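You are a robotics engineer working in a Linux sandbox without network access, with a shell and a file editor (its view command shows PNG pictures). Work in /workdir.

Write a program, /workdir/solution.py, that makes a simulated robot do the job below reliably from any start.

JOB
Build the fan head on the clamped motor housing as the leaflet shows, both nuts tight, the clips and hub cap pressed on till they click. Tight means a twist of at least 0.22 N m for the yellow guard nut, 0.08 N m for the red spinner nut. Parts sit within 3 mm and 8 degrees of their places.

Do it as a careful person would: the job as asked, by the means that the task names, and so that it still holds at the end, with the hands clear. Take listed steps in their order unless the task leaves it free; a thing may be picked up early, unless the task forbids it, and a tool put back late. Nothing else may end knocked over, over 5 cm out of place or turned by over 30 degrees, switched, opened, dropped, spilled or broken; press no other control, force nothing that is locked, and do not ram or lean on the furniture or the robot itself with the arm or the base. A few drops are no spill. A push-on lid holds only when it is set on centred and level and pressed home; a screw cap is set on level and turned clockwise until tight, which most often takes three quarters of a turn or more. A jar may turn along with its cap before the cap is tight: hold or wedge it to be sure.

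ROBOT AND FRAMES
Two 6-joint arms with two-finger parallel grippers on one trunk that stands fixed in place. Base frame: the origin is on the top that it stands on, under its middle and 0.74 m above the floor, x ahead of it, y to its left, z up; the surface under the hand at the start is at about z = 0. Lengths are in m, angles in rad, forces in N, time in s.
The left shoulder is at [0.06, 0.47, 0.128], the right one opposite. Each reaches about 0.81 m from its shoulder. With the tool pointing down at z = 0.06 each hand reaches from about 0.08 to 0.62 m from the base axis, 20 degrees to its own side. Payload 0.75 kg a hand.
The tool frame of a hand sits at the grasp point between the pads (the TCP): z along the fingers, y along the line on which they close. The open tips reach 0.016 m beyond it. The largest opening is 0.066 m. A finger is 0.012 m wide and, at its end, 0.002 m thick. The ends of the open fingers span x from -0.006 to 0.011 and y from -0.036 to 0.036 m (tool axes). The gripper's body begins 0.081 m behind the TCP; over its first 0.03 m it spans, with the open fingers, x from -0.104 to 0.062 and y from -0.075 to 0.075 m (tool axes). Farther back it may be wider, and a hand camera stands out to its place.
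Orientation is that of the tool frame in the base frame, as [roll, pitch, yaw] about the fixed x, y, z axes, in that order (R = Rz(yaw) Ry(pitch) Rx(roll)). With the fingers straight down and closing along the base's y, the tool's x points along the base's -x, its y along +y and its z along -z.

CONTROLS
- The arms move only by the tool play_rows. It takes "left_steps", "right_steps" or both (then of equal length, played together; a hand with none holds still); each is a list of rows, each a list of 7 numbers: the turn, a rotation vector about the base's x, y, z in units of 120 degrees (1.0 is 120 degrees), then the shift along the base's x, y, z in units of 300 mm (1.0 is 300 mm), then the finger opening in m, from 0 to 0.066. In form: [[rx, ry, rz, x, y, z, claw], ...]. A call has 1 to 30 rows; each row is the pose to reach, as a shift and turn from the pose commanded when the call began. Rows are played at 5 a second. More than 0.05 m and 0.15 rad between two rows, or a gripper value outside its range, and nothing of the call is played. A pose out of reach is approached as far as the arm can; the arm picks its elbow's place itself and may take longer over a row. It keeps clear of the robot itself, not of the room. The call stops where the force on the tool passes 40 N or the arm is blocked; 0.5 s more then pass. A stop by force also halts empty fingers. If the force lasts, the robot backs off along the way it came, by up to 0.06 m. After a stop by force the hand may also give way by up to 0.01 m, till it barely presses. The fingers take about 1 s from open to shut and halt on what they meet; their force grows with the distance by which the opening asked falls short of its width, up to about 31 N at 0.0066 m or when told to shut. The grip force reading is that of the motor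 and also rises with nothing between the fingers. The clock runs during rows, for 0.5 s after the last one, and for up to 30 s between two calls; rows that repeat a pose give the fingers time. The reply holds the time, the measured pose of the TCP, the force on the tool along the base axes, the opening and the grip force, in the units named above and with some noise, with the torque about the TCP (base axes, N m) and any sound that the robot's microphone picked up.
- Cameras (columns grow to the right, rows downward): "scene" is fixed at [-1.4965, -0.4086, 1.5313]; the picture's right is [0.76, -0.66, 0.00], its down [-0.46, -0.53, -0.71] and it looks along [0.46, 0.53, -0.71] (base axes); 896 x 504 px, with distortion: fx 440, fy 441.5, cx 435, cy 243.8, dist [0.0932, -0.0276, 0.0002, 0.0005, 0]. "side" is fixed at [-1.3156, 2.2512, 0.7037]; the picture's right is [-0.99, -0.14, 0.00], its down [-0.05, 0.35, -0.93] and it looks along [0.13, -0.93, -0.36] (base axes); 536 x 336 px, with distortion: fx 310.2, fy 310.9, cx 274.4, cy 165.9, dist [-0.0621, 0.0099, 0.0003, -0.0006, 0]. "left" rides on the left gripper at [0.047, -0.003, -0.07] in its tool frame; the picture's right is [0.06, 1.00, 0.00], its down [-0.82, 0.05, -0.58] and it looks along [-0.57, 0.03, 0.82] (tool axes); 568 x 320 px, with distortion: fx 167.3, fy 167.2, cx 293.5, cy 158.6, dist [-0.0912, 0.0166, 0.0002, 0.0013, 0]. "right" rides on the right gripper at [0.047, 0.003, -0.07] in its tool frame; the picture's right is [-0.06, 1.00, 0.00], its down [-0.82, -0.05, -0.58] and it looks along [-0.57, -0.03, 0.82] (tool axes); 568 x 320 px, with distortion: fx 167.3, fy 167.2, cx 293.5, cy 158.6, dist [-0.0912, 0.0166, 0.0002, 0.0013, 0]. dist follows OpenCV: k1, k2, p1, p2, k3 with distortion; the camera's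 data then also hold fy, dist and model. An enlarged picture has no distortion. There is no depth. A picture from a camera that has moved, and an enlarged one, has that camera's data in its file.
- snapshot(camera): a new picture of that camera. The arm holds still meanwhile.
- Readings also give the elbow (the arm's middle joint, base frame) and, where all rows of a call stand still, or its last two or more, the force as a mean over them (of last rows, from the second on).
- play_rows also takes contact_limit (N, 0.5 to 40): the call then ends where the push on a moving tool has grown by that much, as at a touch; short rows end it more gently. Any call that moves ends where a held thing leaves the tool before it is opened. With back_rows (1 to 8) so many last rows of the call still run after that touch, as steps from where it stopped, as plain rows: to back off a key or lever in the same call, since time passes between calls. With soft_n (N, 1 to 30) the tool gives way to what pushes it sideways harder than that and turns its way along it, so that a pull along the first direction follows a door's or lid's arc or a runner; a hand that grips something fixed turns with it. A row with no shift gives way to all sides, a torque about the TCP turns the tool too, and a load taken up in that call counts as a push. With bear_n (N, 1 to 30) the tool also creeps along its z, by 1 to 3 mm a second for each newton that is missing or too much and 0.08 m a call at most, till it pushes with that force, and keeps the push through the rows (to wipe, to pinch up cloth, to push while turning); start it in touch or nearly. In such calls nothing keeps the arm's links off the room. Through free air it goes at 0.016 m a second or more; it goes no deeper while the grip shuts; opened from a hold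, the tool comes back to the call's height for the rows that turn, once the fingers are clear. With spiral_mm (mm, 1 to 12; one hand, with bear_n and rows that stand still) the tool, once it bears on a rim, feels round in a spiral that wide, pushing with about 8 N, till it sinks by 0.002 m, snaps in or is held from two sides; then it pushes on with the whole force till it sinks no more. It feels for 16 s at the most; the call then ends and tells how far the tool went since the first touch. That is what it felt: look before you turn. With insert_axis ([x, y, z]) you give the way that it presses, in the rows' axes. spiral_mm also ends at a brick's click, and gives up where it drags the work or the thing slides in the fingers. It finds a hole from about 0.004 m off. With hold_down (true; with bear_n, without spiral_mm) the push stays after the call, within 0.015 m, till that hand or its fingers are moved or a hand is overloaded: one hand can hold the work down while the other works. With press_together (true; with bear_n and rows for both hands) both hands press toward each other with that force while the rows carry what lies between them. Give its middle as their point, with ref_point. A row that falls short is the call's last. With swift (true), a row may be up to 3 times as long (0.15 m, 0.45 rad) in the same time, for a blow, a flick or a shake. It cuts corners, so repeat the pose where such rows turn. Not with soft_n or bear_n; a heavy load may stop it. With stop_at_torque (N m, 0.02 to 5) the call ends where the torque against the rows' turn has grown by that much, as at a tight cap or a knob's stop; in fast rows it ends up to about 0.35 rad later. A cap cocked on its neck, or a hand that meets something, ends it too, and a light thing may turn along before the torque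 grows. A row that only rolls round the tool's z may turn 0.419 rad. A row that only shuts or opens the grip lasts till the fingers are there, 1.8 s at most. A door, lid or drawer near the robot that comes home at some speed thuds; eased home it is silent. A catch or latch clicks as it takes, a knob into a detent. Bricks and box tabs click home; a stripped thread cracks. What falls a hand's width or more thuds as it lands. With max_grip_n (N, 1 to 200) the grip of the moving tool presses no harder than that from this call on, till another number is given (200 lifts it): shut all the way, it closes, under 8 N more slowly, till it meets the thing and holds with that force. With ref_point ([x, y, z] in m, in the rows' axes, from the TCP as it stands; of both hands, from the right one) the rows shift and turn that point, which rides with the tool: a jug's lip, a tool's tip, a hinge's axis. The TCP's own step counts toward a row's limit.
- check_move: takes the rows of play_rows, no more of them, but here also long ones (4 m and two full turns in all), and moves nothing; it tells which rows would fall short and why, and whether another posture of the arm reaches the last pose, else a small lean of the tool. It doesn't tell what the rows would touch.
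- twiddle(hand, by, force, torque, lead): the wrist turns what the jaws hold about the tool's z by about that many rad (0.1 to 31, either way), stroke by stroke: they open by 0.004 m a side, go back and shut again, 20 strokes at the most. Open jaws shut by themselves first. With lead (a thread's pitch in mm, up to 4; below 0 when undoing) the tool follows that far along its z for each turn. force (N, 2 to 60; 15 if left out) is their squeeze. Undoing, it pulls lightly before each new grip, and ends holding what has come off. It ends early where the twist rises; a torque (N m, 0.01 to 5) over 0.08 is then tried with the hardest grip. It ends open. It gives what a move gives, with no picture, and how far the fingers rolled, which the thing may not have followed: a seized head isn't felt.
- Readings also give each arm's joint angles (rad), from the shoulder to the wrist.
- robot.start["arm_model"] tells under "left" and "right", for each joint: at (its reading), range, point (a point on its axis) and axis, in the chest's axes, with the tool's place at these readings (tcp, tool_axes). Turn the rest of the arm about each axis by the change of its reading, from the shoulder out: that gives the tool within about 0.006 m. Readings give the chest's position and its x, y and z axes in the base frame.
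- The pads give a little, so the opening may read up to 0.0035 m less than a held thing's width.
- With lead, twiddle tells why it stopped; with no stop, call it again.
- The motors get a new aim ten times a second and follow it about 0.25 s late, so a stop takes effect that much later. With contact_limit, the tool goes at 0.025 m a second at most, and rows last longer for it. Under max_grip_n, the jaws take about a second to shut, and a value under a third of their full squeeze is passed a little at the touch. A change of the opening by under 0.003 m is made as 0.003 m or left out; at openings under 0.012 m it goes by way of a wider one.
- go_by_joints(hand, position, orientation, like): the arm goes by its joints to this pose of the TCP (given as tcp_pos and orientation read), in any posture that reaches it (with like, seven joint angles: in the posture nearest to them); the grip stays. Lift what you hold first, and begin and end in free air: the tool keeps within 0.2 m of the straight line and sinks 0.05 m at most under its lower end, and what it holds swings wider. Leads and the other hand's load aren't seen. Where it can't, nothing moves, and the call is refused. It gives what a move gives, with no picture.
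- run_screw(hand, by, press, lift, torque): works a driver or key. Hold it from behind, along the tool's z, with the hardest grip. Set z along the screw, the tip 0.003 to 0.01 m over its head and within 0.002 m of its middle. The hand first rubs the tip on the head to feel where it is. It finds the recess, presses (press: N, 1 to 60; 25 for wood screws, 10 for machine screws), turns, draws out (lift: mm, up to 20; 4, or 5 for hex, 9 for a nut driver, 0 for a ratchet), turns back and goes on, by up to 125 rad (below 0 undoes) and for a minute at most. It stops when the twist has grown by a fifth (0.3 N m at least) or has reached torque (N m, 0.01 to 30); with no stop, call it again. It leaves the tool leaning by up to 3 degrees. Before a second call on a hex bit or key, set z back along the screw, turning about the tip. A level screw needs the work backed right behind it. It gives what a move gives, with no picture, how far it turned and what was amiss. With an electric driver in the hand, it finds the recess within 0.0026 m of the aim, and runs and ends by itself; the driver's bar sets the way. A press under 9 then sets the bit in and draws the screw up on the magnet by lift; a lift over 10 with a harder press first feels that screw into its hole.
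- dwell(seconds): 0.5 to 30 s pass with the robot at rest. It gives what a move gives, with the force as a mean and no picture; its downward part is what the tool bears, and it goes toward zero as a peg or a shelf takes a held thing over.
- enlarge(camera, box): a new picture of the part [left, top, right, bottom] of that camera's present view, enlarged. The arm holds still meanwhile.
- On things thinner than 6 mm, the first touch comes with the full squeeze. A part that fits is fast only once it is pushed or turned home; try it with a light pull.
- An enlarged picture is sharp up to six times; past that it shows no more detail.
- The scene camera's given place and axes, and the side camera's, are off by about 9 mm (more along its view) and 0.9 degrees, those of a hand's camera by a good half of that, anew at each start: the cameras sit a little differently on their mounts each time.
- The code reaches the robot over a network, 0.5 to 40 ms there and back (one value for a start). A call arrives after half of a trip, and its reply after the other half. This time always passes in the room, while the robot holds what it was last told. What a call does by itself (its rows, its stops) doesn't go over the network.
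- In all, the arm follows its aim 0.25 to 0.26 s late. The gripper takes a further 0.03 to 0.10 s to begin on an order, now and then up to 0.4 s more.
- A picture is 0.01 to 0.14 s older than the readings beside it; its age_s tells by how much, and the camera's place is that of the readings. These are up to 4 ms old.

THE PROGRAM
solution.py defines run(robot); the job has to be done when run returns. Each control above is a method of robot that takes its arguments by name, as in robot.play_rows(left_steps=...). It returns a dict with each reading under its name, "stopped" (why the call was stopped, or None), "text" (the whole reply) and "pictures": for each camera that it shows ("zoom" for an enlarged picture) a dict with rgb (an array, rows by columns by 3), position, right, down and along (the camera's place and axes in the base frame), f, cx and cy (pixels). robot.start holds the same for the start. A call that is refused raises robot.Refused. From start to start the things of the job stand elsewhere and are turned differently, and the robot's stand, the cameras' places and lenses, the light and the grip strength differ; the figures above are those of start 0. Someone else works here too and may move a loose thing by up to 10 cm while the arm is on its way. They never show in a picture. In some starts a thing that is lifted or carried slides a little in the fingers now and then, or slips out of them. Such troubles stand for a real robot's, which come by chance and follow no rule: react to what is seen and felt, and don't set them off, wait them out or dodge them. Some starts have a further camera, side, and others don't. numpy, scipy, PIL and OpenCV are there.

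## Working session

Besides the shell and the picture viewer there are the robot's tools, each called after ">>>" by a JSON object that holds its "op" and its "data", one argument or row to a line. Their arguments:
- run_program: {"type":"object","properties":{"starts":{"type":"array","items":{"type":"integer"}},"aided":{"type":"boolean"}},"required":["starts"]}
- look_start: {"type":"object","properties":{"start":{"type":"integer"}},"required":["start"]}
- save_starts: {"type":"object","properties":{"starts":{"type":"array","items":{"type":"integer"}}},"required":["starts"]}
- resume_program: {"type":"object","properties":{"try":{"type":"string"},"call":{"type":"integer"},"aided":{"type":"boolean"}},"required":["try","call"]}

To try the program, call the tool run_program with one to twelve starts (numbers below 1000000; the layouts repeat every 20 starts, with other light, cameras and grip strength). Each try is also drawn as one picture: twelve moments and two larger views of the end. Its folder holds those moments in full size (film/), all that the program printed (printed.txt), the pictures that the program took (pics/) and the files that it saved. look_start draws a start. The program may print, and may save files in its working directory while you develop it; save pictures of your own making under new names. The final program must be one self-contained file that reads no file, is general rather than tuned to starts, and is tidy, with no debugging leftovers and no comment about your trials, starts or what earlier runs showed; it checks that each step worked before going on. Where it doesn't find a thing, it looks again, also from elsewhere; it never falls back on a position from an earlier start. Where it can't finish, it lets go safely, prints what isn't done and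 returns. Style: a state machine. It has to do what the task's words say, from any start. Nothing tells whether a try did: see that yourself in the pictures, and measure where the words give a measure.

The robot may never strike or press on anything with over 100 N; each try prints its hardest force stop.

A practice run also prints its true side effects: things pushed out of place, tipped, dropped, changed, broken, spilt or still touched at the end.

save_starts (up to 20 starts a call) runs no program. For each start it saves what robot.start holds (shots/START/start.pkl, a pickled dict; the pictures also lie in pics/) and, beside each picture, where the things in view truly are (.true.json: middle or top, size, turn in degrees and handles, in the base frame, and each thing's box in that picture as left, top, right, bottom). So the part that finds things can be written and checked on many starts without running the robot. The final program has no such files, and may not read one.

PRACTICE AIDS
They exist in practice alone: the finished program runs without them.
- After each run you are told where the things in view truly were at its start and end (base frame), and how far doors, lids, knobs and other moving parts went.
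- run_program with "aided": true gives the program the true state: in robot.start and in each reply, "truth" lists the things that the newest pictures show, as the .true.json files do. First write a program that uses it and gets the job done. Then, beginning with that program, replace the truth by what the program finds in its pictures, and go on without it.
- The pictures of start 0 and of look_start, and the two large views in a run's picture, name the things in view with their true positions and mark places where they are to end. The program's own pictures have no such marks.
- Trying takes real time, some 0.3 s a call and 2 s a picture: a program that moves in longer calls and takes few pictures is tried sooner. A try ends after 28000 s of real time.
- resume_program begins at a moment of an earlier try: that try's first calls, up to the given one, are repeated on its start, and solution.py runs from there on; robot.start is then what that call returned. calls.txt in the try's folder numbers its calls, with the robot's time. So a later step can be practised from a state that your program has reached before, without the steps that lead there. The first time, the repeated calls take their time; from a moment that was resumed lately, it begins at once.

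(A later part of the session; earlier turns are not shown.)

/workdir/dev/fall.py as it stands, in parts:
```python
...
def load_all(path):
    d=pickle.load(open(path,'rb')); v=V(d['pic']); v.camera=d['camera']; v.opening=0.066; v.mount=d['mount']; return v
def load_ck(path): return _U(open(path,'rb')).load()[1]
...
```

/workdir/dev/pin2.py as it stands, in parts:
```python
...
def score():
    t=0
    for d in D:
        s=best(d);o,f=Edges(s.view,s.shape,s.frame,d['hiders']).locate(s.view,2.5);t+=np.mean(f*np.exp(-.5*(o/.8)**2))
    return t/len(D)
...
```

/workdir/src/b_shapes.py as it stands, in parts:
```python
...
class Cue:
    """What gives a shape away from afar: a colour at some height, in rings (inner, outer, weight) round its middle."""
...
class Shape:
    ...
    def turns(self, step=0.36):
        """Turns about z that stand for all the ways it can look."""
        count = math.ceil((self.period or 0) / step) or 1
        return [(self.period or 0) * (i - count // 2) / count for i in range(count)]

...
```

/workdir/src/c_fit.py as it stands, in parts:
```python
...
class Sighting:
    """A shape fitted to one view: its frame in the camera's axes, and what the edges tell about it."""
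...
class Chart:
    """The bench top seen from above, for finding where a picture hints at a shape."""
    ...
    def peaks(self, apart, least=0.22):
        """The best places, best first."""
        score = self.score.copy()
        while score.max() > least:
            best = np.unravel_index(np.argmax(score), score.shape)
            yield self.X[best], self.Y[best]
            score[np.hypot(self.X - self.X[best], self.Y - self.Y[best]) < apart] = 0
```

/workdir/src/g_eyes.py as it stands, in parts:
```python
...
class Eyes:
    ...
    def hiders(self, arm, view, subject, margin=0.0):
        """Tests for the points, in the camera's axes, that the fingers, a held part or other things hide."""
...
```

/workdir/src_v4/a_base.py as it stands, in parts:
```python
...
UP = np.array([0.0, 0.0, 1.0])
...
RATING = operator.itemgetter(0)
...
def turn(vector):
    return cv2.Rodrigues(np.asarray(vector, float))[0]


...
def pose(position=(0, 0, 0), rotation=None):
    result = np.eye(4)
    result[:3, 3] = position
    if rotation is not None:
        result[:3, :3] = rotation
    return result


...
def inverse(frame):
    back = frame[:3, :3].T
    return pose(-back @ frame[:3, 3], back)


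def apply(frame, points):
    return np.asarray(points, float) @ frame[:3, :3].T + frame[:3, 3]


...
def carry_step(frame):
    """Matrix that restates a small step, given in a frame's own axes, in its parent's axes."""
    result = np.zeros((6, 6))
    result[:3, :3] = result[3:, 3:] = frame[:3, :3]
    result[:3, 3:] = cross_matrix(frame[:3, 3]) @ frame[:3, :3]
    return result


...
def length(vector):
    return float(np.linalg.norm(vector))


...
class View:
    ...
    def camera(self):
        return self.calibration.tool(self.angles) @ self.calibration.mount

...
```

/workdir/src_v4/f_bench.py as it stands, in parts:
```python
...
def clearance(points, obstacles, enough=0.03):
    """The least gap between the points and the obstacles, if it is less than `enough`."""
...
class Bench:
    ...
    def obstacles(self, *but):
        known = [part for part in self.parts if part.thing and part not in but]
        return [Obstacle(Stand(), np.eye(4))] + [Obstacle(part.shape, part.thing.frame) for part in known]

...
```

```bash
cd /workdir; cat src/i_job.py; cat dev/mk.sh dev/mkd.sh dev/drop.py dev/fall.py dev/fall1.py
```

```text
# ---------------------------------------------------------------- the job

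class Job:
    """The state machine: each state is a method that does one step, checks it and returns the next state."""
    ATTEMPTS = 8        # troubles and detours allowed for one part
    STROKE = 2.6        # the wrist rolls from minus this to plus this

    def __init__(self, robot):
        self.leaflet, self.housing = Part(Leaflet()), Part(Housing())
        motor, self.rear = Part(Motor(), 1, self.housing), Part(RearGuard(), 2, self.housing)
        rotor, self.front = Part(Rotor(), 4, motor), Part(FrontGuard(), 6, self.rear)
        self.pins = [Part(Pin(), 2, self.rear, (quarter + 0.5) * math.pi / 2) for quarter in range(4)]
        self.parts = [motor, self.rear, Part(GuardNut(), 3, self.housing), rotor, Part(SpinnerNut(), 5, rotor), self.front,
                      *(Part(Clip(), 7, pin) for pin in self.pins), Part(HubCap(), 8, self.front)]
        self.landmarks = [self.housing, self.rear, rotor, self.front]
        self.robot, self.bench = robot, Bench(robot, [self.leaflet, self.housing, *self.parts])
        self.eyes, self.planner = Eyes(self.bench), Planner(self.bench)
        self.move, self.turned = None, np.eye(4)
        self.surveyed, self.attempts = False, 0

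    def run(self):
        state = self.survey
        while state:
            try:
                state = state()
            except (Trouble, self.robot.Refused, np.linalg.LinAlgError) as trouble:
                print(f'{state.__name__}: {trouble}')
                self.attempts += 3 if state in (self.survey, self.choose) else 1
                state = self.recover if self.attempts < 2 * self.ATTEMPTS else self.finish

    # ------------------------------------------------------------ what the states share

    @property
    def arm(self):
        return self.move.arm

    @property
    def part(self):
        return self.move.part

    @property
    def target(self):
        return (self.part.seat if self.move.station.seat else self.move.station.frame) @ self.turned

    @property
    def height(self):
        """How far the held part is above its target."""
        return (self.arm.tool @ self.arm.held.in_tool)[2, 3] - self.target[2, 3]

    def aim(self, height):
        """The pose of the tool that holds the part at this height above its target."""
        return raised(self.target, height) @ inverse(self.arm.held.in_tool)

    def check_hold(self, *changes):
        if not self.arm.held.fills(self.arm.width):
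            raise Trouble(f'the {self.part.shape.name} is not in the fingers')
        self.eyes.regard(self.arm, *(changes or (Eyes.STAYED, Eyes.SLID)))

    def take_bearings(self):
        """Measures the newest large thing of the fan, or the pin that a clip is to go on, from where the hand is."""
        base = self.part.base
        return self.eyes.look(self.arm, base if base in self.pins else [part for part in self.landmarks if part.mounted][-1])

    def find_pin(self):
        """Measures the pin afresh, as the guards can turn a little, with the held clip out of the line of sight."""
        arm, pin = self.arm, self.part.base
        self.bench.mate(pin, self.rear.seat @ pin.place, rise=0.0006, tilt=0.005)
        pin.mounted = True
        for ahead in (0.018, 0.03):
            arm.glide(arm.eased(pose(-heading(yaw_of(arm.tool)) * ahead) @ self.aim(0.02 + ahead)))
            if self.take_bearings():
                return arm.glide(arm.eased(self.aim(0.03)))
        raise Trouble('the pin for the clip is not to be seen')

    def blame(self, trouble):
        """Notes how the tool stood, so that the next plan takes another way."""
        self.part.mishaps.append(self.arm.tool)
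        return Trouble(trouble)

    # ------------------------------------------------------------ finding and choosing

    def survey(self):
        """Finds the large things and calibrates both arms on them."""
        for arm in self.bench.arms:
            self.eyes.look_at_fingers(arm)
        self.eyes.search([self.leaflet, self.housing, self.front, self.rear])
        for arm in sorted(self.bench.arms, key=lambda arm: abs(arm.tool[1, 3])):
            if not self.eyes.calibrate(arm, self.housing, [self.front, self.rear]):
                raise Trouble(f'the {arm.side} camera did not see the housing and a guard well')
        self.surveyed, self.attempts = True, 0
        return self.choose

    def choose(self):
        left = [part for part in self.parts if not part.mounted]
        if not left or self.attempts >= self.ATTEMPTS:
            return self.finish
        self.eyes.search(sorted(left, key=lambda part: -part.shape.size))
        due = self.planner.allot([part for part in left if part.step == left[0].step])
        small = [part for part in left if part not in (self.rear, self.front)]
        move = (due is self.rear and self.planner.clear_up(small)) or self.planner.plan(due)
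        if move.part is None:
            self.bench.forget(due)
            raise Trouble(f'no hand can take the {due.shape.name} to its seat')
        self.move, self.turned = move, np.eye(4)
        return self.measure if due is self.front and move.station.seat else self.approach

    def measure(self):
        """Finds anew how the rear guard is turned on its key, as its pins are to meet the eyes of the front guard."""
        self.bench.make_way(self.arm)
        self.bench.mate(self.rear, self.housing.thing.frame @ self.rear.thing.anchor, rise=0.0006, tilt=0.005)
        if sum(self.eyes.circle(self.arm, self.rear, 0.11, (-1.0, 0.0, 1.0))) < 2:
            raise Trouble('the pins of the rear guard are not to be seen')
        return self.approach

    # ------------------------------------------------------------ picking up

    def approach(self):
        """Comes down to just above the part, and makes sure on the way that it is still there."""
        arm, part, shape = self.arm, self.part, self.part.shape
        proud = shape.top - shape.hold.floor
        self.bench.make_way(arm)
        self.bench.travel(arm, self.move.short_of_grip(self.move.depth or 0.035 + max(proud, 0.4 * shape.size)), shape.hold.opening)
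        if self.eyes.find(arm, part):
            arm.glide(self.move.short_of_grip(min(proud, 0.012) + (0.012 if self.move.depth else 0.006)))
            if self.eyes.find(arm, part):
                return self.grasp if self.move.source else self.tamp
        self.bench.forget(part)
        raise Trouble(f'the {shape.name} is not where it was')

    def grasp(self):
        arm, part = self.arm, self.part
        if not arm.settle(part.thing.frame @ self.move.grip, (0, 0, Fingers.tip), 0.0015):
            self.bench.forget(part)
            raise self.blame(f'the fingers did not get down to the {part.shape.name}')
        arm.set_fingers(0.0)
        lodged = part.lodged
        arm.held, arm.heard, part.fastened = Held(part, arm), '', False
        self.bench.forget(part)
        self.check_hold(Eyes.GRIPPED, Eyes.KNOCKED)
        if lodged and self.move.station.seat and (part.shape.fit.thread or part.shape.fit.snaps):
            return self.fasten
        return self.lift

    def lift(self):
        """Lifts the part, sideways out from under the fan if need be."""
        arm, hold = self.arm, self.part.shape.hold
        hull, obstacles = self.bench.hull(arm), self.move.source.obstacles
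        if self.move.depth:
            arm.glide(arm.eased(withdrawn(arm.tool, self.move.depth)))
        away = (arm.tool[:3, 3] - self.housing.thing.position) * [1, 1, 0]
        outs = [pose(away / length(away) * shift) @ raised(arm.tool, 0.012) for shift in (0, 0.02, 0.04, 0.06)]
        out = max(outs, key=lambda tool: min(0.01, headroom(apply(tool, hull), obstacles)))
        if out is not outs[0] and arm.tool[2, 3] < self.rear.seat[2, 3]:
            arm.glide(outs[0])
            arm.glide(out)
        arm.glide(arm.eased(raised(arm.tool, 0.02 + 0.45 * hold.out)))
        self.check_hold()
        return self.carry

    # ------------------------------------------------------------ putting in place

    def carry(self):
        arm, station = self.arm, self.move.station
        effort, self.turned = station.best_turn(arm)
        if effort == math.inf:
            self.turned = np.eye(4)
            raise Trouble(f'the {self.part.shape.name} cannot be put in place as it is held')
        self.bench.travel(arm, arm.eased(self.aim(station.rise + 0.012)))
        self.check_hold()
        return self.insert if station.seat else self.set_down

    def set_down(self):
        self.attempts += 1
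        self.arm.glide(self.aim(0.005))
        self.arm.feel_down(self.aim(-0.001))
        return self.release

    def insert(self):
        """Lines the part up over its mate and lowers it; where it sits up on a rim, tries again a little aside."""
        arm, fit = self.arm, self.part.shape.fit
        changes = [Eyes.STAYED, Eyes.SLID]
        for tries, aside in enumerate([np.zeros(3)] * 2 + [heading(angle) * 0.0012 for angle in (0, 3.14, 1.57, 4.71)]):
            if self.part.base in self.pins:
                self.find_pin()
            arm.glide(self.aim(fit.mouth + 0.005))
            self.check_hold(*changes)
            self.take_bearings()
            hover = pose(aside) @ self.aim(max(self.height, fit.mouth + 0.003))
            if length(step_between(hover, arm.tool) * [1, 1, 1, 0.1, 0.1, 0.1]) > 0.0025:
                arm.glide(raised(hover, 0.002), 0.003)
            arm.trim(hover, arm.held.in_tool[:3, 3], 0.0005)
            arm.feel_down(pose(aside) @ self.aim(fit.rest), fit.mouth - fit.rest - 0.003)
            if self.height < fit.rest + (0.003 + 0.0005 * tries if fit.snaps else 0.002):
                return self.fasten
            changes = [Eyes.STAYED, Eyes.SLID, Eyes.KNOCKED]
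        raise self.blame(f'the {self.part.shape.name} does not go on')

    def fasten(self):
        fit = self.part.shape.fit
        self.part.fastened = not (fit.thread or fit.snaps)
        return self.screw if fit.thread else self.press if fit.snaps else self.release

    def press(self):
        """Presses the part home as it is held, as long as it does not slide in the fingers."""
        self.part.fastened = self.arm.press((8, 12, 15, 18, 20, 22, 24), self.aim(-0.002)[2, 3])
        return self.release

    def tamp(self):
        """Presses the part home with the shut finger tips, which bear more than a grip does; more briskly each time."""
        arm, part = self.arm, self.part
        goal = part.thing.frame @ self.move.grip
        arm.heard = ''
        arm.set_fingers(0.0)
        arm.glide(raised(goal, 0.005))
        arm.trim(goal, apply(inverse(self.move.grip), UP * part.shape.top), 0.0005)
        arm.feel_down(raised(goal, -0.002))
        part.fastened |= arm.press(range(12, 37, 4 * min(1 + len(part.mishaps), 3)), goal[2, 3] - 0.008)
        part.mishaps.append(goal)
        self.bench.mate(part, part.seat)
        arm.glide(arm.eased(raised(arm.tool, 0.016)))
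        arm.set_fingers(part.shape.hold.opening)
        return self.verify

    def screw(self):
        """Runs the nut down stroke by stroke, with a new grip for each, and tightens it."""
        arm, shape = self.arm, self.part.shape
        thread, height = shape.fit.thread, min(self.height, shape.fit.rest)
        grip_height = -(inverse(arm.held.in_tool)[2, 3])
        sense = -np.sign(arm.chain.forward(arm.angles)[1][5, 5])
        for _ in range(math.ceil(shape.fit.mouth / thread.pitch * math.pi / self.STROKE) + 2):
            start, level = arm.angles[5], arm.tool[2, 3]
            ran_free = arm.roll(sense * self.STROKE, thread.pitch * abs(sense * self.STROKE - start) / (2 * math.pi), stop_at_torque=thread.snug)
            height = max(0.0, height - thread.pitch * abs(arm.angles[5] - start) / (2 * math.pi))
            if ran_free:
                arm.feel_down(raised(arm.tool, level - arm.tool[2, 3]))     # a nut that has not caught rises with the hand
            else:
                self.part.fastened = self.tighten(sense)
                arm.push(0)
                if self.part.fastened:
                    break
            arm.set_fingers(shape.hold.opening)
            arm.track([np.r_[arm.angles[:5], angle] for angle in np.linspace(arm.angles[5], -sense * self.STROKE, 40)[1:]])
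            goal = tool_pose(self.target[:3, 3] + UP * (height - grip_height), yaw_of(arm.tool) + math.pi)
            arm.settle(goal, (0, 0, Fingers.tip), 0.0008)
            arm.set_fingers(0.0)
            if not arm.held.fills(arm.width):
                raise Trouble(f'the {shape.name} is not in the fingers')
        return self.release

    def tighten(self, sense):
        """Winds the wrist on in small steps; tells whether the twist rose as high as it has to."""
        arm, thread = self.arm, self.part.shape.fit.thread
        twists = [0.0]
        while len(twists) < 16 and np.mean(twists[-2:]) < thread.aim and abs(arm.angles[5]) < self.STROKE + 0.15:
            twists.append(arm.wind(sense * 0.02))
        return max(np.convolve(twists, [0.5, 0.5])) > thread.enough

    def release(self):
        arm, part, shape = self.arm, self.part, self.part.shape
        frame = arm.tool @ arm.held.in_tool
        arm.set_fingers(min(shape.hold.width + 0.008, arm.OPEN))
        arm.held = None
        if self.move.station.seat:
            height = 0.0 if part.fastened else np.clip(frame[2, 3] - self.target[2, 3], 0.002, shape.fit.mouth)
            self.bench.mate(part, level_pose(*self.target[:3, 3] + UP * height, yaw_of(self.target if shape.keyed else frame)))
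        else:
            self.bench.put(part, level_pose(*frame[:2, 3], 0.0, yaw_of(frame)), shift=0.002, spin=0.06)
        arm.glide(arm.eased(raised(arm.tool, max(shape.top - shape.hold.floor, 0.3 * shape.size) + 0.012)))
        return self.verify

    def verify(self):
        """Looks whether the part has stayed where it was left, and whether that is its place."""
        arm, part = self.arm, self.part
        if not self.eyes.inspect(arm, part):
            self.bench.forget(part)
            raise Trouble(f'the {part.shape.name} is not where it was left')
        if self.move.station.seat:
            if not part.fastened or not part.sits(0.002) or length(part.thing.frame[:2, 2]) > 0.07:
                raise Trouble(f'the {part.shape.name} is not home')
            part.mounted, self.attempts = True, 0
        return self.choose

    # ------------------------------------------------------------ when something is amiss, and at the end

    def recover(self):
        """Sets down what is still held, to grip it anew, or else takes the open hand up and away."""
        if not self.surveyed:
            self.eyes.start_afresh()
            return self.survey
        if self.move is None:
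            return self.choose
        arm = self.arm
        arm.push(0)
        if arm.held and arm.held.fills(arm.width):
            self.move.station = self.planner.stowage(arm)
            return self.carry
        if arm.held:
            self.part.last_seen, arm.held = arm.tool[:3, 3], None
        arm.set_fingers(max(arm.opening, self.part.shape.hold.opening))
        arm.glide(arm.eased(withdrawn(arm.tool, self.move.depth) if self.move.depth else raised(arm.tool, 0.04)))
        self.move = None
        return self.choose

    def finish(self):
        for arm in self.bench.arms:
            try:
                if arm.held:
                    arm.feel_down(raised(arm.tool, -(arm.tool @ arm.held.in_tool)[2, 3]), 0.36)
                    arm.set_fingers(arm.OPEN)
                    arm.held = None
                self.bench.park(arm)
            except (Trouble, self.robot.Refused) as trouble:
                print(trouble)
        left = [part.shape.name for part in self.parts if not part.mounted]
        print('Not mounted: ' + ', '.join(left) if left else 'The fan head is built.')


def run(robot):
    Job(robot).run()
# usage: mk.sh [checkpoint-path]
cd /workdir; (cat src/*.py dev/devlib.py dev/x4.py; echo "RESUME = '$1'") > solution.py; python3 -c "import solution"
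# usage: mkd.sh sets only_look seed [checkpoint]
cd /workdir; (cat src/*.py dev/devlib.py dev/x4.py; echo "RESUME = '$4'"
echo "M, R, T, F = 'fan motor', 'grey rear guard', 'teal rotor', 'white front guard'"
echo "DROP_SETS, DROP_ONLY_LOOK, DROP_SEED = $1, $2, $3"
echo "DROP_RANGE = {M: (0.0, 0.2), R: (0.0, 0.08), T: (0.02, 0.12), F: (0.02, 0.16)}"
cat dev/drop.py) > solution.py; python3 -c "import solution"

# ---- practice drops: the fingers open somewhere along the carry
DROP = dict(armed=None, todo=None)
def _plan_drops():
    rng = np.random.default_rng(int(abs(ROBOT.start['left_tcp_pos'][0]) * 1e4) + int(abs(ROBOT.start['right_tcp_pos'][1]) * 1e4) * 7 + int(ROBOT.start['pictures']['left']['f'] * 100) + DROP_SEED)
    DROP['rng'] = rng
    DROP['todo'] = list(DROP_SETS[rng.integers(len(DROP_SETS))])
_carry = Job.carry
def _dcarry(j):
    if DROP['todo'] is None: _plan_drops()
    if j.move.station.seat and j.part.shape.name in DROP['todo']:
        DROP['todo'].remove(j.part.shape.name)
        way = length((j.arm.tool @ j.arm.held.in_tool - j.part.seat)[:2, 3])
        DROP['armed'] = (j, min(DROP['rng'].uniform(*DROP_RANGE[j.part.shape.name]), way - 0.01))
    return _carry(j)
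_dcarry.__name__ = 'carry'; Job.carry = _dcarry
_pget = Proxy.__getattr__
def _dget(s, name):
    call = _pget(s, name)
    if name != 'play_rows' or not DROP['armed']: return call
    def dcall(**k):
        j, dist = DROP['armed']; arm = j.arm; key = arm.side + '_steps'
        if key not in k or not arm.held: return call(**k)
        rows = k[key]; off = arm.tool[:3, 3] - arm.commanded[:3, 3]
        ds = [length((apply(pose(arm.commanded[:3, 3] + off * [0, 0, 1] + np.array(r[3:6]) * 0.3, turn(np.array(r[:3]) * 2 * math.pi / 3) @ arm.commanded[:3, :3]), arm.held.in_tool[:3, 3]) - j.part.seat[:3, 3])[:2]) for r in rows]
        hit = [i for i, d in enumerate(ds) if d < dist]
        if not hit and len(rows) >= 20: return call(**k)
        i = hit[0] if hit else len(rows) - 1
        DROP['armed'] = None; wide = min(0.066, arm.width + 0.012)
        rows = [list(r) for r in (rows + [rows[-1]] * 3)[:i + 3]]
        for r in rows[max(i - 1, 0):]: r[6] = wide
        call(**{key: rows})
        r = dict(call(**{key: [[0.0] * 6 + [0.0]] * 3})); r['stopped'] = 'practice drop'
        log('DROP', j.part.shape.name, 'at %.0f mm' % (ds[i] * 1e3), 'row', i, len(ds))
        return r
    return dcall
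Proxy.__getattr__ = _dget
if DROP_ONLY_LOOK:
    def _look_only(j):
        if j.move is None: return _recover(j)
        arm = j.arm; frame = arm.tool @ arm.held.in_tool if arm.held else None
        if frame is None or arm.held.fills(arm.width): return _recover(j)
        arm.held = None; arm.set_fingers(arm.OPEN); arm.glide(arm.eased(raised(arm.tool, 0.04)))
        target = frame[:3, 3] * [1, 1, 0] + UP * 0.08; views = []
        for swing in (0.0, 1.5, -1.5):
            j.bench.travel(arm, j.bench.viewpoint(arm, target, 0.21, arm.polar(pose(target))[1] + swing, slant=0.3), arm.OPEN)
            whole = shot(arm, 'fall')
            ring = np.array([target + heading(a) * 0.19 for a in np.arange(0, 6.3, 0.5)])
            near = arm.close_up(whole.project(apply(inverse(whole.camera), ring)))
            px = whole.project(apply(inverse(whole.camera), target))
            for v in (whole, near): v.rgb = v.rgb.astype(np.uint8); v.maps = {}
            views.append((whole, near))
        checkpoint((j, frame, views), 'fall')
        return None
    _recover = Job.recover; _look_only.__name__ = 'recover'; Job.recover = _look_only
import sys,glob,pickle,time,os
src=''.join(open(f).read() for f in sorted(glob.glob('/workdir/src/*.py')))
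exec(src); exec(open('/workdir/dev/devlib.py').read().split('_SG = []')[0])
class _U(pickle.Unpickler):
    def persistent_load(s, p): return None if p == 'robot' else globals()[p[1:]]
SH={s.name:s for s in (Motor(),RearGuard(),FrontGuard(),Rotor(),Housing(),Leaflet(),GuardNut(),SpinnerNut(),Clip(),HubCap())}
class V(View):
    camera=None
def load_all(path):
    d=pickle.load(open(path,'rb')); v=V(d['pic']); v.camera=d['camera']; v.opening=0.066; v.mount=d['mount']; return v
def load_ck(path): return _U(open(path,'rb')).load()[1]
def draw(view, shape, frame, img, col, k):
    e=Edges(view,shape,inverse(view.camera)@frame)
    for p in e.pixels: cv2.circle(img,tuple(int(round((x+.5)*k-.5)) for x in p),1,col,-1)
exec(open('/workdir/dev/fall.py').read())
def test(ck, name, paths, truth, tag, views=None, last=None):
    j=load_ck(ck)
    if isinstance(j,tuple): j,fr,vs=j; views=[v[0] for v in vs]; last=fr[:3,3]
    else: views=[load_all(p) for p in paths]
    part=[p for p in j.parts if p.shape.name==name][0]; part.thing=None; part.last_seen=np.array(truth if last is None else last)
    ims=[]
    for v in views:
        v.rgb=v.rgb.astype(np.float32)
        arm=j.bench.arms[0]; arm.held=None
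        if isinstance(v,V):
            arm=min(j.bench.arms,key=lambda a:length(a.calibration.mount-v.mount)); arm.held=None
        else: arm=[a for a in j.bench.arms if a.calibration is v.calibration][0]
        t=time.time(); res=j.eyes.askew_guesses(arm,v,part)
        print(tag,'%.1fs'%(time.time()-t),' | '.join('%.2f d%.0f t%.1f'%(r[0][0],1e3*length(apply(r[0][1],UP*part.shape.top/2)-truth),math.acos(r[0][1][2,2])) for r in res[:6]))
        k=2;img=cv2.resize(np.ascontiguousarray(v.rgb[:,:,::-1].astype(np.uint8)),None,fx=k,fy=k,interpolation=cv2.INTER_CUBIC)
        for r,c in zip(res[:2][::-1],((255,0,255),(0,255,0))[-len(res[:2]):]): draw(v,part.shape,r[0][1],img,c,k)
        px=v.project(apply(inverse(v.camera),truth))*k; x,y=int(np.clip(px[0]-210,0,1136-420)),int(np.clip(px[1]-160,0,640-320))
        cv2.imwrite('/tmp/f_%s_%d.jpg'%(tag,len(ims)),img[y:y+320,x:x+420][::-1,::-1]); ims.append(0)
R='/workdir/runs/'
if __name__=='__main__':
    os.system('rm -f /tmp/f_*.jpg')
    P=lambda r,ns:[R+r+'/p%03d_all.pkl'%n for n in ns]
    ck=lambda r:sorted(glob.glob(R+r+'/ck_*choose.pkl'))[-1]
    test(ck('048_start22'),'fan motor',P('048_start22',(98,100,102)),(0.246,-0.005,0.011),'m22')
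    test(ck('048_start28'),'fan motor',P('048_start28',(91,97,100)),(0.347,0.156,0.014),'m28')
    test(ck('048_start30'),'fan motor',P('048_start30',(119,124,127)),(0.513,-0.072,0.014),'m30')
    test(R+'048_start26/ck_fall.pkl','fan motor',[],(0.449,0.322,0.014),'m26')
    test(R+'048_start24/ck_fall.pkl','teal rotor',[],(0.347,0.041,0.099),'t24')
    test(R+'048_start27/ck_fall.pkl','grey rear guard',[],(0.435,0.092,0.025),'r27')
    test(R+'047_start142/ck_389_choose.pkl','white front guard',P('047_start142',(396,401,406)),(0.355,-0.014,0.127),'f142')
```

```bash
cd /workdir; cat > dev/fall4.py <<'E'
exec(open('/workdir/dev/fall.py').read())
ims=[]
for s in (40,42,43,47,44,45,48,41):
    j,fr,vs=load_ck('/workdir/runs/049_start%d/ck_fall.pkl'%s)
    im=np.ascontiguousarray(vs[0][1].rgb[:,:,::-1].astype(np.uint8)); cv2.putText(im,str(s),(5,20),0,0.7,(0,255,0),2); ims.append(im)
cv2.imwrite('/tmp/f49.jpg',np.vstack([np.hstack(ims[i:i+2]) for i in range(0,8,2)]))
E
python3 dev/fall4.py
```

```text
(no output)
```

View /tmp/f49.jpg

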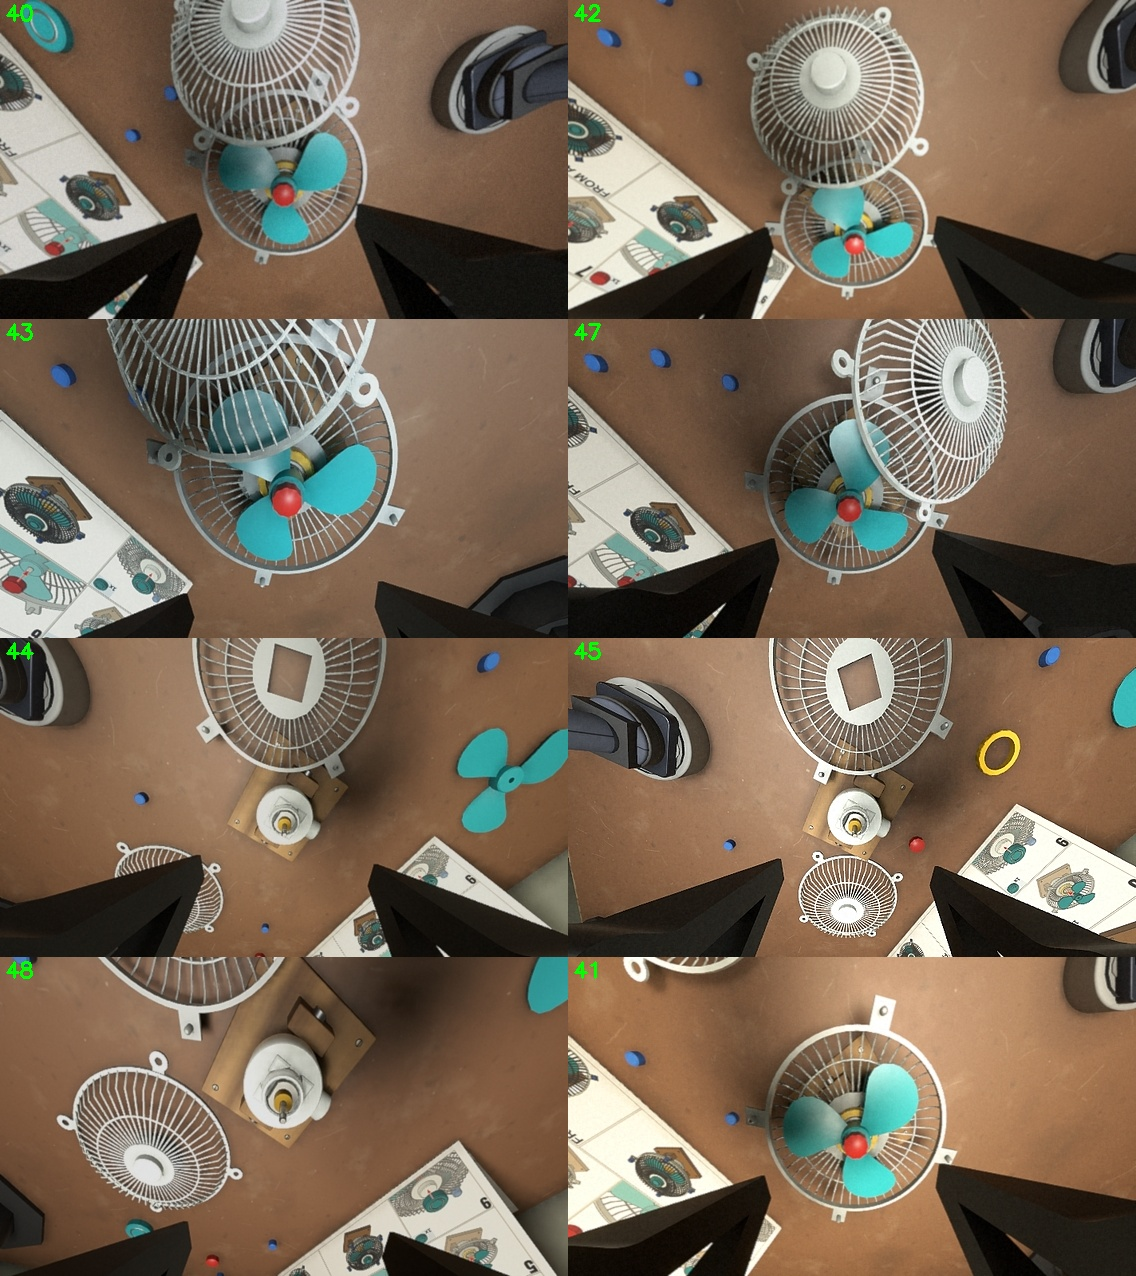

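```bash
cd /workdir; cat > dev/fall5.py <<'E'
exec(open('/workdir/dev/fall.py').read())
def hints(j,arm,view,part,kind=None):
    shape,cue,others=part.shape,part.shape.fallen_cue,j.bench.obstacles(part)
    if kind: cue=Cue(kind,cue.height,*cue.rings)
    out=[]
    for height in (0.02,0.055,0.09,0.125):
        chart=Chart(view,cue,height,j.eyes.hiders(arm,view,part,0.004))
        hs=(np.array([x,y,height]) for x,y in chart.peaks(0.05,0.1) if length([x,y]-part.last_seen[:2])<0.3)
        for h in itertools.islice((h for h in hs if height<0.03 or clearance(h[None],others,1)<shape.size),3):
            out.append((chart.score[np.argmin(np.abs(Chart.X[:,0]-h[0])),np.argmin(np.abs(Chart.Y[0]-h[1]))],h))
    return sorted(out,key=RATING,reverse=True)
D={'f40':('049_start40','white front guard',(0.219,-0.156,0.079)),'f42':('049_start42','white front guard',(0.281,-0.161,0.076)),
'f43':('049_start43','white front guard',(0.284,-0.094,0.082)),'f47':('049_start47','white front guard',(0.176,-0.05,0.08)),
'r44':('049_start44','grey rear guard',(0.236,0.153,0.029)),'r45':('049_start45','grey rear guard',(0.199,0.162,0.029)),'r48':('049_start48','grey rear guard',(0.22,0.056,0.024)),
't24':('048_start24','teal rotor',(0.347,0.041,0.099)),'r27':('048_start27','grey rear guard',(0.435,0.092,0.025)),'m26':('048_start26','fan motor',(0.449,0.322,0.014))}
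def data(tag):
    if tag=='f142':
        j=load_ck('/workdir/runs/047_start142/ck_389_choose.pkl'); name='white front guard'; truth=np.array((0.355,-0.014,0.127))
        views=[load_all('/workdir/runs/047_start142/p%03d_all.pkl'%n) for n in (396,401,406)]; last=truth
    else:
        r,name,truth=D[tag]; truth=np.array(truth)
        j,fr,vs=load_ck('/workdir/runs/%s/ck_fall.pkl'%r); views=[v[0] for v in vs]; last=fr[:3,3]
    part=[p for p in j.parts if p.shape.name==name][0]; part.thing=None; part.last_seen=last
    arms=[]
    for v in views:
        v.rgb=v.rgb.astype(np.float32)
        if isinstance(v,V): arm=min(j.bench.arms,key=lambda a:length(a.calibration.mount-v.mount))
        else: arm=[a for a in j.bench.arms if a.calibration is v.calibration][0]
        arm.held=None; arms.append(arm)
    return j,part,truth,list(zip(arms,views))
if __name__=='__main__':
  for tag in list(D)+['f142']:
    j,part,truth,avs=data(tag)
    for arm,v in avs:
        for kind in ('pale','grey') if tag[0] in 'fr' else (None,):
            hs=hints(j,arm,v,part,kind); eye=v.camera[:3,3]; d=(truth-eye)/length(truth-eye)
            print(tag,kind,' '.join('%.2f(%.0f,%.0f)'%(s,1e3*length(np.cross(h-truth,d)),1e3*(h-truth)@d) for s,h in hs[:7]))
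E
python3 dev/fall5.py
```

```text
f40 pale 0.82(17,-14) 0.82(14,-47) 0.79(29,19) 0.70(28,56) 0.56(246,-3) 0.56(251,32) 0.52(50,62)
f40 grey 0.62(126,-67) 0.62(69,-58) 0.57(50,-19) 0.53(157,-35) 0.53(60,18) 0.53(20,-49) 0.52(76,52)
f40 pale 0.91(35,17) 0.82(14,-13) 0.81(33,55) 0.75(8,-50) 0.60(57,-60) 0.58(56,-31) 0.57(50,-68)
f40 grey 0.64(119,-79) 0.63(35,17) 0.61(60,-63) 0.59(33,56) 0.57(37,-23) 0.55(323,-132) 0.55(160,-54)
f40 pale 0.83(319,14) 0.82(307,-23) 0.77(29,52) 0.74(31,12) 0.71(33,-27) 0.65(40,-65) 0.64(274,-54)
f40 grey 0.88(320,12) 0.85(306,-21) 0.69(273,-53) 0.63(29,52) 0.63(52,-72) 0.62(36,11) 0.61(37,-24)
f42 pale 0.81(282,-42) 0.73(9,-14) 0.72(23,21) 0.69(44,-50) 0.68(13,-49) 0.62(15,56) 0.62(29,21)
f42 grey 0.85(278,-42) 0.74(37,21) 0.72(39,-15) 0.68(161,-52) 0.64(261,-8) 0.61(44,-50) 0.60(260,50)
f42 pale 0.79(33,14) 0.74(15,-17) 0.72(32,50) 0.72(49,-57) 0.70(303,-111) 0.66(286,-142) 0.64(3,-51)
f42 grey 0.78(37,13) 0.73(36,-21) 0.73(303,-111) 0.71(143,-76) 0.68(286,-142) 0.65(35,49) 0.62(29,-53)
f42 pale 0.69(294,34) 0.68(25,18) 0.63(46,-27) 0.63(41,-66) 0.61(268,-0) 0.61(24,53) 0.59(8,-12)
f42 grey 0.70(38,15) 0.68(41,-25) 0.66(294,35) 0.61(273,2) 0.60(51,-68) 0.58(200,-9) 0.57(30,52)
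f43 pale 0.75(275,-27) 0.72(281,10) 0.48(266,58) 0.45(262,21) 0.43(246,14) 0.42(240,-22) 0.40(283,45)
f43 grey 0.76(106,-50) 0.70(272,-25) 0.69(281,11) 0.52(241,-23) 0.51(248,15) 0.50(156,-19) 0.48(212,53)
f43 pale 0.59(54,31) 0.57(37,-12) 0.55(61,64) 0.53(20,-49) 0.44(69,-0) 0.42(59,-41) 0.38(319,-96)
f43 grey 0.52(111,-59) 0.45(144,-31) 0.45(61,-54) 0.44(61,29) 0.44(231,28) 0.41(178,-0) 0.40(47,66)
f43 pale 0.92(285,13) 0.75(303,46) 0.68(261,-23) 0.56(30,-23) 0.55(243,-1) 0.51(261,30) 0.48(88,-9)
f43 grey 0.92(285,13) 0.82(303,46) 0.77(256,-19) 0.59(26,19) 0.54(59,-66) 0.54(28,58) 0.52(140,-51)
f47 pale 0.78(28,-56) 0.75(39,-20) 0.73(52,16) 0.64(50,58) 0.58(26,-41) 0.57(62,-55) 0.57(51,31)
f47 grey 0.63(69,-61) 0.59(333,-150) 0.59(125,-74) 0.58(348,-118) 0.56(155,-44) 0.52(45,17) 0.51(62,-22)
f47 pale 0.56(351,-196) 0.54(303,-214) 0.47(49,63) 0.44(71,-55) 0.43(86,38) 0.43(25,-68) 0.42(362,-160)
f47 grey 0.67(101,-102) 0.59(351,-196) 0.57(54,-80) 0.57(136,-81) 0.56(297,-211) 0.49(359,-162) 0.47(87,24)
f47 pale 0.87(10,-47) 0.85(387,-22) 0.84(368,-56) 0.82(17,-13) 0.78(34,22) 0.68(47,58) 0.64(335,-88)
f47 grey 0.92(387,-22) 0.86(367,-55) 0.72(330,-84) 0.65(103,-60) 0.63(52,-53) 0.61(43,21) 0.61(33,-15)
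r44 pale 0.76(397,-153) 0.62(403,-120) 0.59(382,-152) 0.51(318,-140) 0.48(78,-72) 0.45(75,-2) 0.40(72,-37)
r44 grey 0.84(391,-152) 0.56(31,5) 0.56(8,-61) 0.54(63,-71) 0.51(29,-30) 0.51(380,-116) 0.51(51,-104)
r44 pale 0.82(312,-148) 0.76(346,-48) 0.73(343,-88) 0.67(10,-30) 0.67(311,-132) 0.62(261,-166) 0.58(10,9)
r44 grey 0.83(10,-30) 0.82(312,-148) 0.74(10,9) 0.74(346,-93) 0.73(312,-133) 0.68(13,-69) 0.67(355,-60)
r44 pale 0.83(325,-60) 0.72(10,-32) 0.67(5,8) 0.64(326,-190) 0.60(289,-214) 0.58(13,-71) 0.57(294,-94)
r44 grey 0.83(325,-60) 0.74(375,-239) 0.72(10,-32) 0.67(5,8) 0.58(13,-71) 0.58(294,-94) 0.52(34,-113)
r45 pale 0.79(271,-62) 0.67(269,-119) 0.64(421,-114) 0.64(11,-25) 0.64(379,-143) 0.61(13,7) 0.60(274,-83)
r45 grey 0.79(271,-62) 0.70(385,-144) 0.69(267,-119) 0.67(10,-25) 0.64(13,7) 0.59(421,-114) 0.56(18,-59)
r45 pale 0.80(319,-62) 0.72(312,-20) 0.69(283,-114) 0.66(6,-31) 0.60(293,-101) 0.58(3,9) 0.53(7,-69)
r45 grey 0.82(317,-63) 0.78(6,-31) 0.71(3,9) 0.71(280,-113) 0.67(320,-31) 0.66(294,-102) 0.63(7,-69)
r45 pale 0.76(361,-237) 0.69(281,-104) 0.68(6,-30) 0.64(1,10) 0.54(7,-68) 0.47(258,-134) 0.45(32,-109)
r45 grey 0.82(347,-233) 0.69(6,-30) 0.69(281,-104) 0.64(1,10) 0.54(7,-68) 0.47(258,-134) 0.46(27,-112)
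r48 pale 0.77(408,-163) 0.72(389,-113) 0.71(224,-33) 0.65(373,-142) 0.60(138,-109) 0.54(412,-124) 0.51(173,-69)
r48 grey 0.78(404,-162) 0.71(224,-33) 0.69(373,-142) 0.63(392,-112) 0.60(138,-109) 0.55(412,-124) 0.52(333,-171)
r48 pale 0.84(222,-87) 0.78(396,-91) 0.72(380,-127) 0.65(196,-116) 0.62(391,-110) 0.61(379,-143) 0.56(339,-159)
r48 grey 0.83(222,-87) 0.78(400,-95) 0.76(377,-127) 0.65(181,-113) 0.59(339,-161) 0.57(394,-189) 0.57(391,-110)
r48 pale 0.83(216,-45) 0.66(6,-38) 0.63(1,4) 0.62(357,-222) 0.56(312,-243) 0.54(184,-81) 0.47(258,-62)
r48 grey 0.83(216,-45) 0.70(6,-38) 0.70(395,-256) 0.66(1,4) 0.53(184,-81) 0.49(326,-252) 0.46(140,-134)
t24 None 0.99(13,13) 0.87(13,-23) 0.73(39,90) 0.71(104,104) 0.66(36,52) 0.66(84,87) 0.54(91,65)
t24 None 0.94(13,12) 0.83(11,-26) 0.71(39,97) 0.69(78,112) 0.67(20,52) 0.59(99,116) 0.56(74,73)
t24 None 0.89(32,-28) 0.88(14,9) 0.75(36,-23) 0.63(22,-26) 0.61(50,82) 0.58(89,88) 0.56(44,46)
r27 pale 0.74(319,-66) 0.65(151,21) 0.65(323,-199) 0.63(275,-88) 0.56(7,2) 0.53(125,-32) 0.53(279,-211)
r27 grey 0.73(9,1) 0.67(275,-88) 0.66(307,-62) 0.64(323,-199) 0.60(12,-39) 0.55(293,-248) 0.51(153,-27)
r27 pale 0.67(3,5) 0.65(158,6) 0.63(129,-44) 0.57(280,-145) 0.54(160,-92) 0.53(10,-43) 0.44(48,31)
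r27 grey 0.72(3,5) 0.69(11,-42) 0.58(280,-145) 0.57(166,-93) 0.49(19,-89) 0.48(147,-37) 0.45(342,-131)
r27 pale 0.68(343,-158) 0.51(283,-174) 0.44(271,-132) 0.39(306,-180) 0.35(225,-189) 0.34(292,-209) 0.34(336,-91)
r27 grey 0.68(343,-158) 0.51(283,-174) 0.45(281,-132) 0.44(307,-104) 0.44(305,-213) 0.38(335,-91) 0.37(89,-102)
m26 None 0.76(8,-12) 0.75(221,-108) 0.73(259,-163) 0.64(231,-189) 0.61(200,-232) 0.39(225,-211) 0.36(342,-151)
m26 None 0.76(5,-12) 0.69(228,-207) 0.67(292,-171) 0.63(173,-267) 0.63(202,-233) 0.39(201,-236) 0.38(315,-212)
m26 None 0.69(266,-121) 0.68(383,-184) 0.66(331,-156) 0.51(239,-222)
f142 pale 0.85(69,135) 0.82(7,0) 0.71(17,45) 0.70(74,99) 0.68(110,152) 0.63(42,13) 0.54(172,-1)
f142 grey 1.00(9,-1) 0.81(74,136) 0.80(14,44) 0.68(40,14) 0.66(86,102) 0.62(44,41) 0.59(41,91)
f142 pale 0.81(6,-0) 0.75(24,89) 0.68(30,48) 0.64(39,135) 0.59(47,13) 0.59(108,130) 0.55(49,81)
f142 grey 1.00(6,-0) 0.76(22,41) 0.64(50,140) 0.64(38,96) 0.61(48,10) 0.57(57,83) 0.55(88,121)
f142 pale 0.61(11,4) 0.61(75,107) 0.61(52,27) 0.60(84,106) 0.58(282,62) 0.55(265,95) 0.54(164,30)
f142 grey 0.79(3,2) 0.63(250,55) 0.54(31,41) 0.53(249,91) 0.53(34,31) 0.52(69,109) 0.52(72,108)
```

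```bash
cd /workdir; cat > dev/fall6.py <<'E'
exec(open('/workdir/dev/fall5.py').read().split("if __name__")[0])
import sys
def atts(shape,tilts,n=22):
    for tilt in tilts:
        for way in np.linspace(0,2*math.pi,1+int(n*math.sin(tilt)),endpoint=False):
            for spin in shape.turns(0.36 if tilt<1 else 1.6):
                yield turn(UP*way)@turn([0,tilt,0])@turn(UP*(spin-way*(tilt<1)))
def spread_at(view,frame,pivot,lat,deep,tilt,spin):
    cam=inverse(view.camera)@frame; eye=inverse(cam)[:3,3]-pivot; eye/=length(eye)
    S=np.zeros((6,6)); S[:3,:3]=lat**2*np.eye(3)+deep**2*np.outer(eye,eye); S[3:,3:]=np.diag([tilt,tilt,spin])**2
    C=carry_step(pose(pivot)); return cam,C@S@C.T
if __name__=='__main__':
  out={}
  for tag in list(D)+['f142']:
    j,part,truth,avs=data(tag); shape=part.shape; out[tag]=[]
    for arm,v in avs:
        hid=j.eyes.hiders(arm,v,part); t=time.time(); piv=UP*shape.top/2; res=[]
        for a in atts(shape,(0,0.2,0.4,0.6,0.8) if tag[0]!='m' else (1.57,)):
            cam,S=spread_at(v,pose(truth,a)@pose(-piv),piv,0.005,0.005,0.08,0.1)
            s=Sighting(v,shape,cam,S,hid); res.append((s.share*s.count,s))
        res.sort(key=RATING,reverse=True); s=res[0][1]; f=v.camera@s.frame; out[tag].append((s.share,f))
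        near=sum(1 for _,o in res if o.certain)
        print(tag,'%.0fs n=%d'%(time.time()-t,len(res)),'share %.2f count %d/%d'%(s.share,s.count,s.drawn),'certain',near,'z',f[:3,2].round(2),'off',((apply(f,piv)-truth)*1e3).round())
  pickle.dump(out,open('/workdir/dev/fall_true.pkl','wb'))
E
python3 dev/fall6.py
```

```text
f40 10s n=220 share 0.87 count 76/136 certain 18 z [-0.2 -0.5  0.8] off [-5. -1.  3.]
f40 10s n=220 share 0.83 count 62/127 certain 10 z [-0.2 -0.5  0.8] off [-4.  0.  2.]
f40 11s n=220 share 0.71 count 77/116 certain 0 z [-0.2 -0.5  0.8] off [-5.  0.  4.]
f42 10s n=220 share 0.95 count 122/150 certain 16 z [-0.3 -0.5  0.8] off [ 7. -2.  1.]
f42 10s n=220 share 0.87 count 109/129 certain 16 z [-0.3 -0.5  0.8] off [ 9. -1.  2.]
f42 11s n=220 share 0.82 count 108/132 certain 14 z [-0.3 -0.5  0.8] off [ 6. -1.  1.]
f43 7s n=220 share 0.79 count 58/137 certain 2 z [-0.1 -0.6  0.8] off [-6. -1.  7.]
f43 10s n=220 share 0.73 count 69/128 certain 0 z [-0.1 -0.6  0.8] off [-3.  3.  4.]
f43 11s n=220 share 0.65 count 61/121 certain 0 z [-0.1 -0.6  0.8] off [-5.  4. -3.]
f47 11s n=220 share 0.85 count 82/123 certain 12 z [-0.6 -0.1  0.8] off [-1.  1.  3.]
f47 11s n=220 share 0.64 count 56/102 certain 0 z [-0.6 -0.1  0.8] off [-1.  2.  1.]
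f47 10s n=220 share 0.96 count 86/138 certain 12 z [-0.6 -0.1  0.8] off [-3.  1.  3.]
r44 10s n=220 share 1.00 count 124/232 certain 62 z [-0.1  0.1  1. ] off [ 6.  0. -0.]
r44 12s n=220 share 1.00 count 212/221 certain 43 z [-0.1  0.1  1. ] off [ 7. -1. -0.]
r44 13s n=220 share 0.99 count 185/220 certain 36 z [-0.1  0.1  1. ] off [ 6.  1. -0.]
r45 11s n=220 share 0.99 count 135/232 certain 71 z [-0.1  0.1  1. ] off [-3.  1. -1.]
r45 13s n=220 share 0.98 count 210/219 certain 35 z [-0.1  0.1  1. ] off [-1.  1. -0.]
r45 13s n=220 share 0.98 count 219/223 certain 40 z [-0.1  0.1  1. ] off [-2.  3. -1.]
r48 5s n=220 share 1.00 count 44/232 certain 0 z [-0.  -0.1  1. ] off [ 1. -2.  4.]
r48 11s n=220 share 1.00 count 119/232 certain 66 z [-0.1 -0.1  1. ] off [ 2. -3. -3.]
r48 13s n=220 share 0.99 count 218/220 certain 31 z [-0.  0.  1.] off [ 1. -1. -0.]
t24 15s n=264 share 1.00 count 127/131 certain 76 z [-0.1  0.   1. ] off [ 8. -8. -0.]
t24 14s n=264 share 0.99 count 132/133 certain 64 z [-0.1  0.1  1. ] off [ 8. -8.  0.]
t24 15s n=264 share 0.98 count 113/132 certain 78 z [-0.2  0.   1. ] off [ 8. -8.  0.]
r27 12s n=220 share 0.98 count 141/222 certain 38 z [0.1 0.  1. ] off [-4. -2. -3.]
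r27 11s n=220 share 0.88 count 146/223 certain 39 z [0.1 0.  1. ] off [-1. -1. -3.]
r27 7s n=220 share 1.00 count 70/232 certain 0 z [-0.1 -0.1  1. ] off [-2. -1. 10.]
m26 2s n=44 share 0.39 count 65/177 certain 0 z [-0.5  0.9 -0.1] off [-2.  4. -0.]
m26 1s n=44 share 0.52 count 92/177 certain 0 z [-0.5  0.9  0.1] off [-4. -1. -1.]
m26 0s n=44 share 0.00 count 0/0 certain 0 z [1. 0. 0.] off [ 0.  0. -0.]
f142 11s n=220 share 0.64 count 74/160 certain 0 z [-0.1 -0.2  1. ] off [ -2.  -7. -17.]
f142 11s n=220 share 0.87 count 92/145 certain 1 z [0. 0. 1.] off [ 8. -3. -1.]
f142 11s n=220 share 0.92 count 93/149 certain 2 z [-0.  0.  1.] off [ 8. -3. -1.]
```

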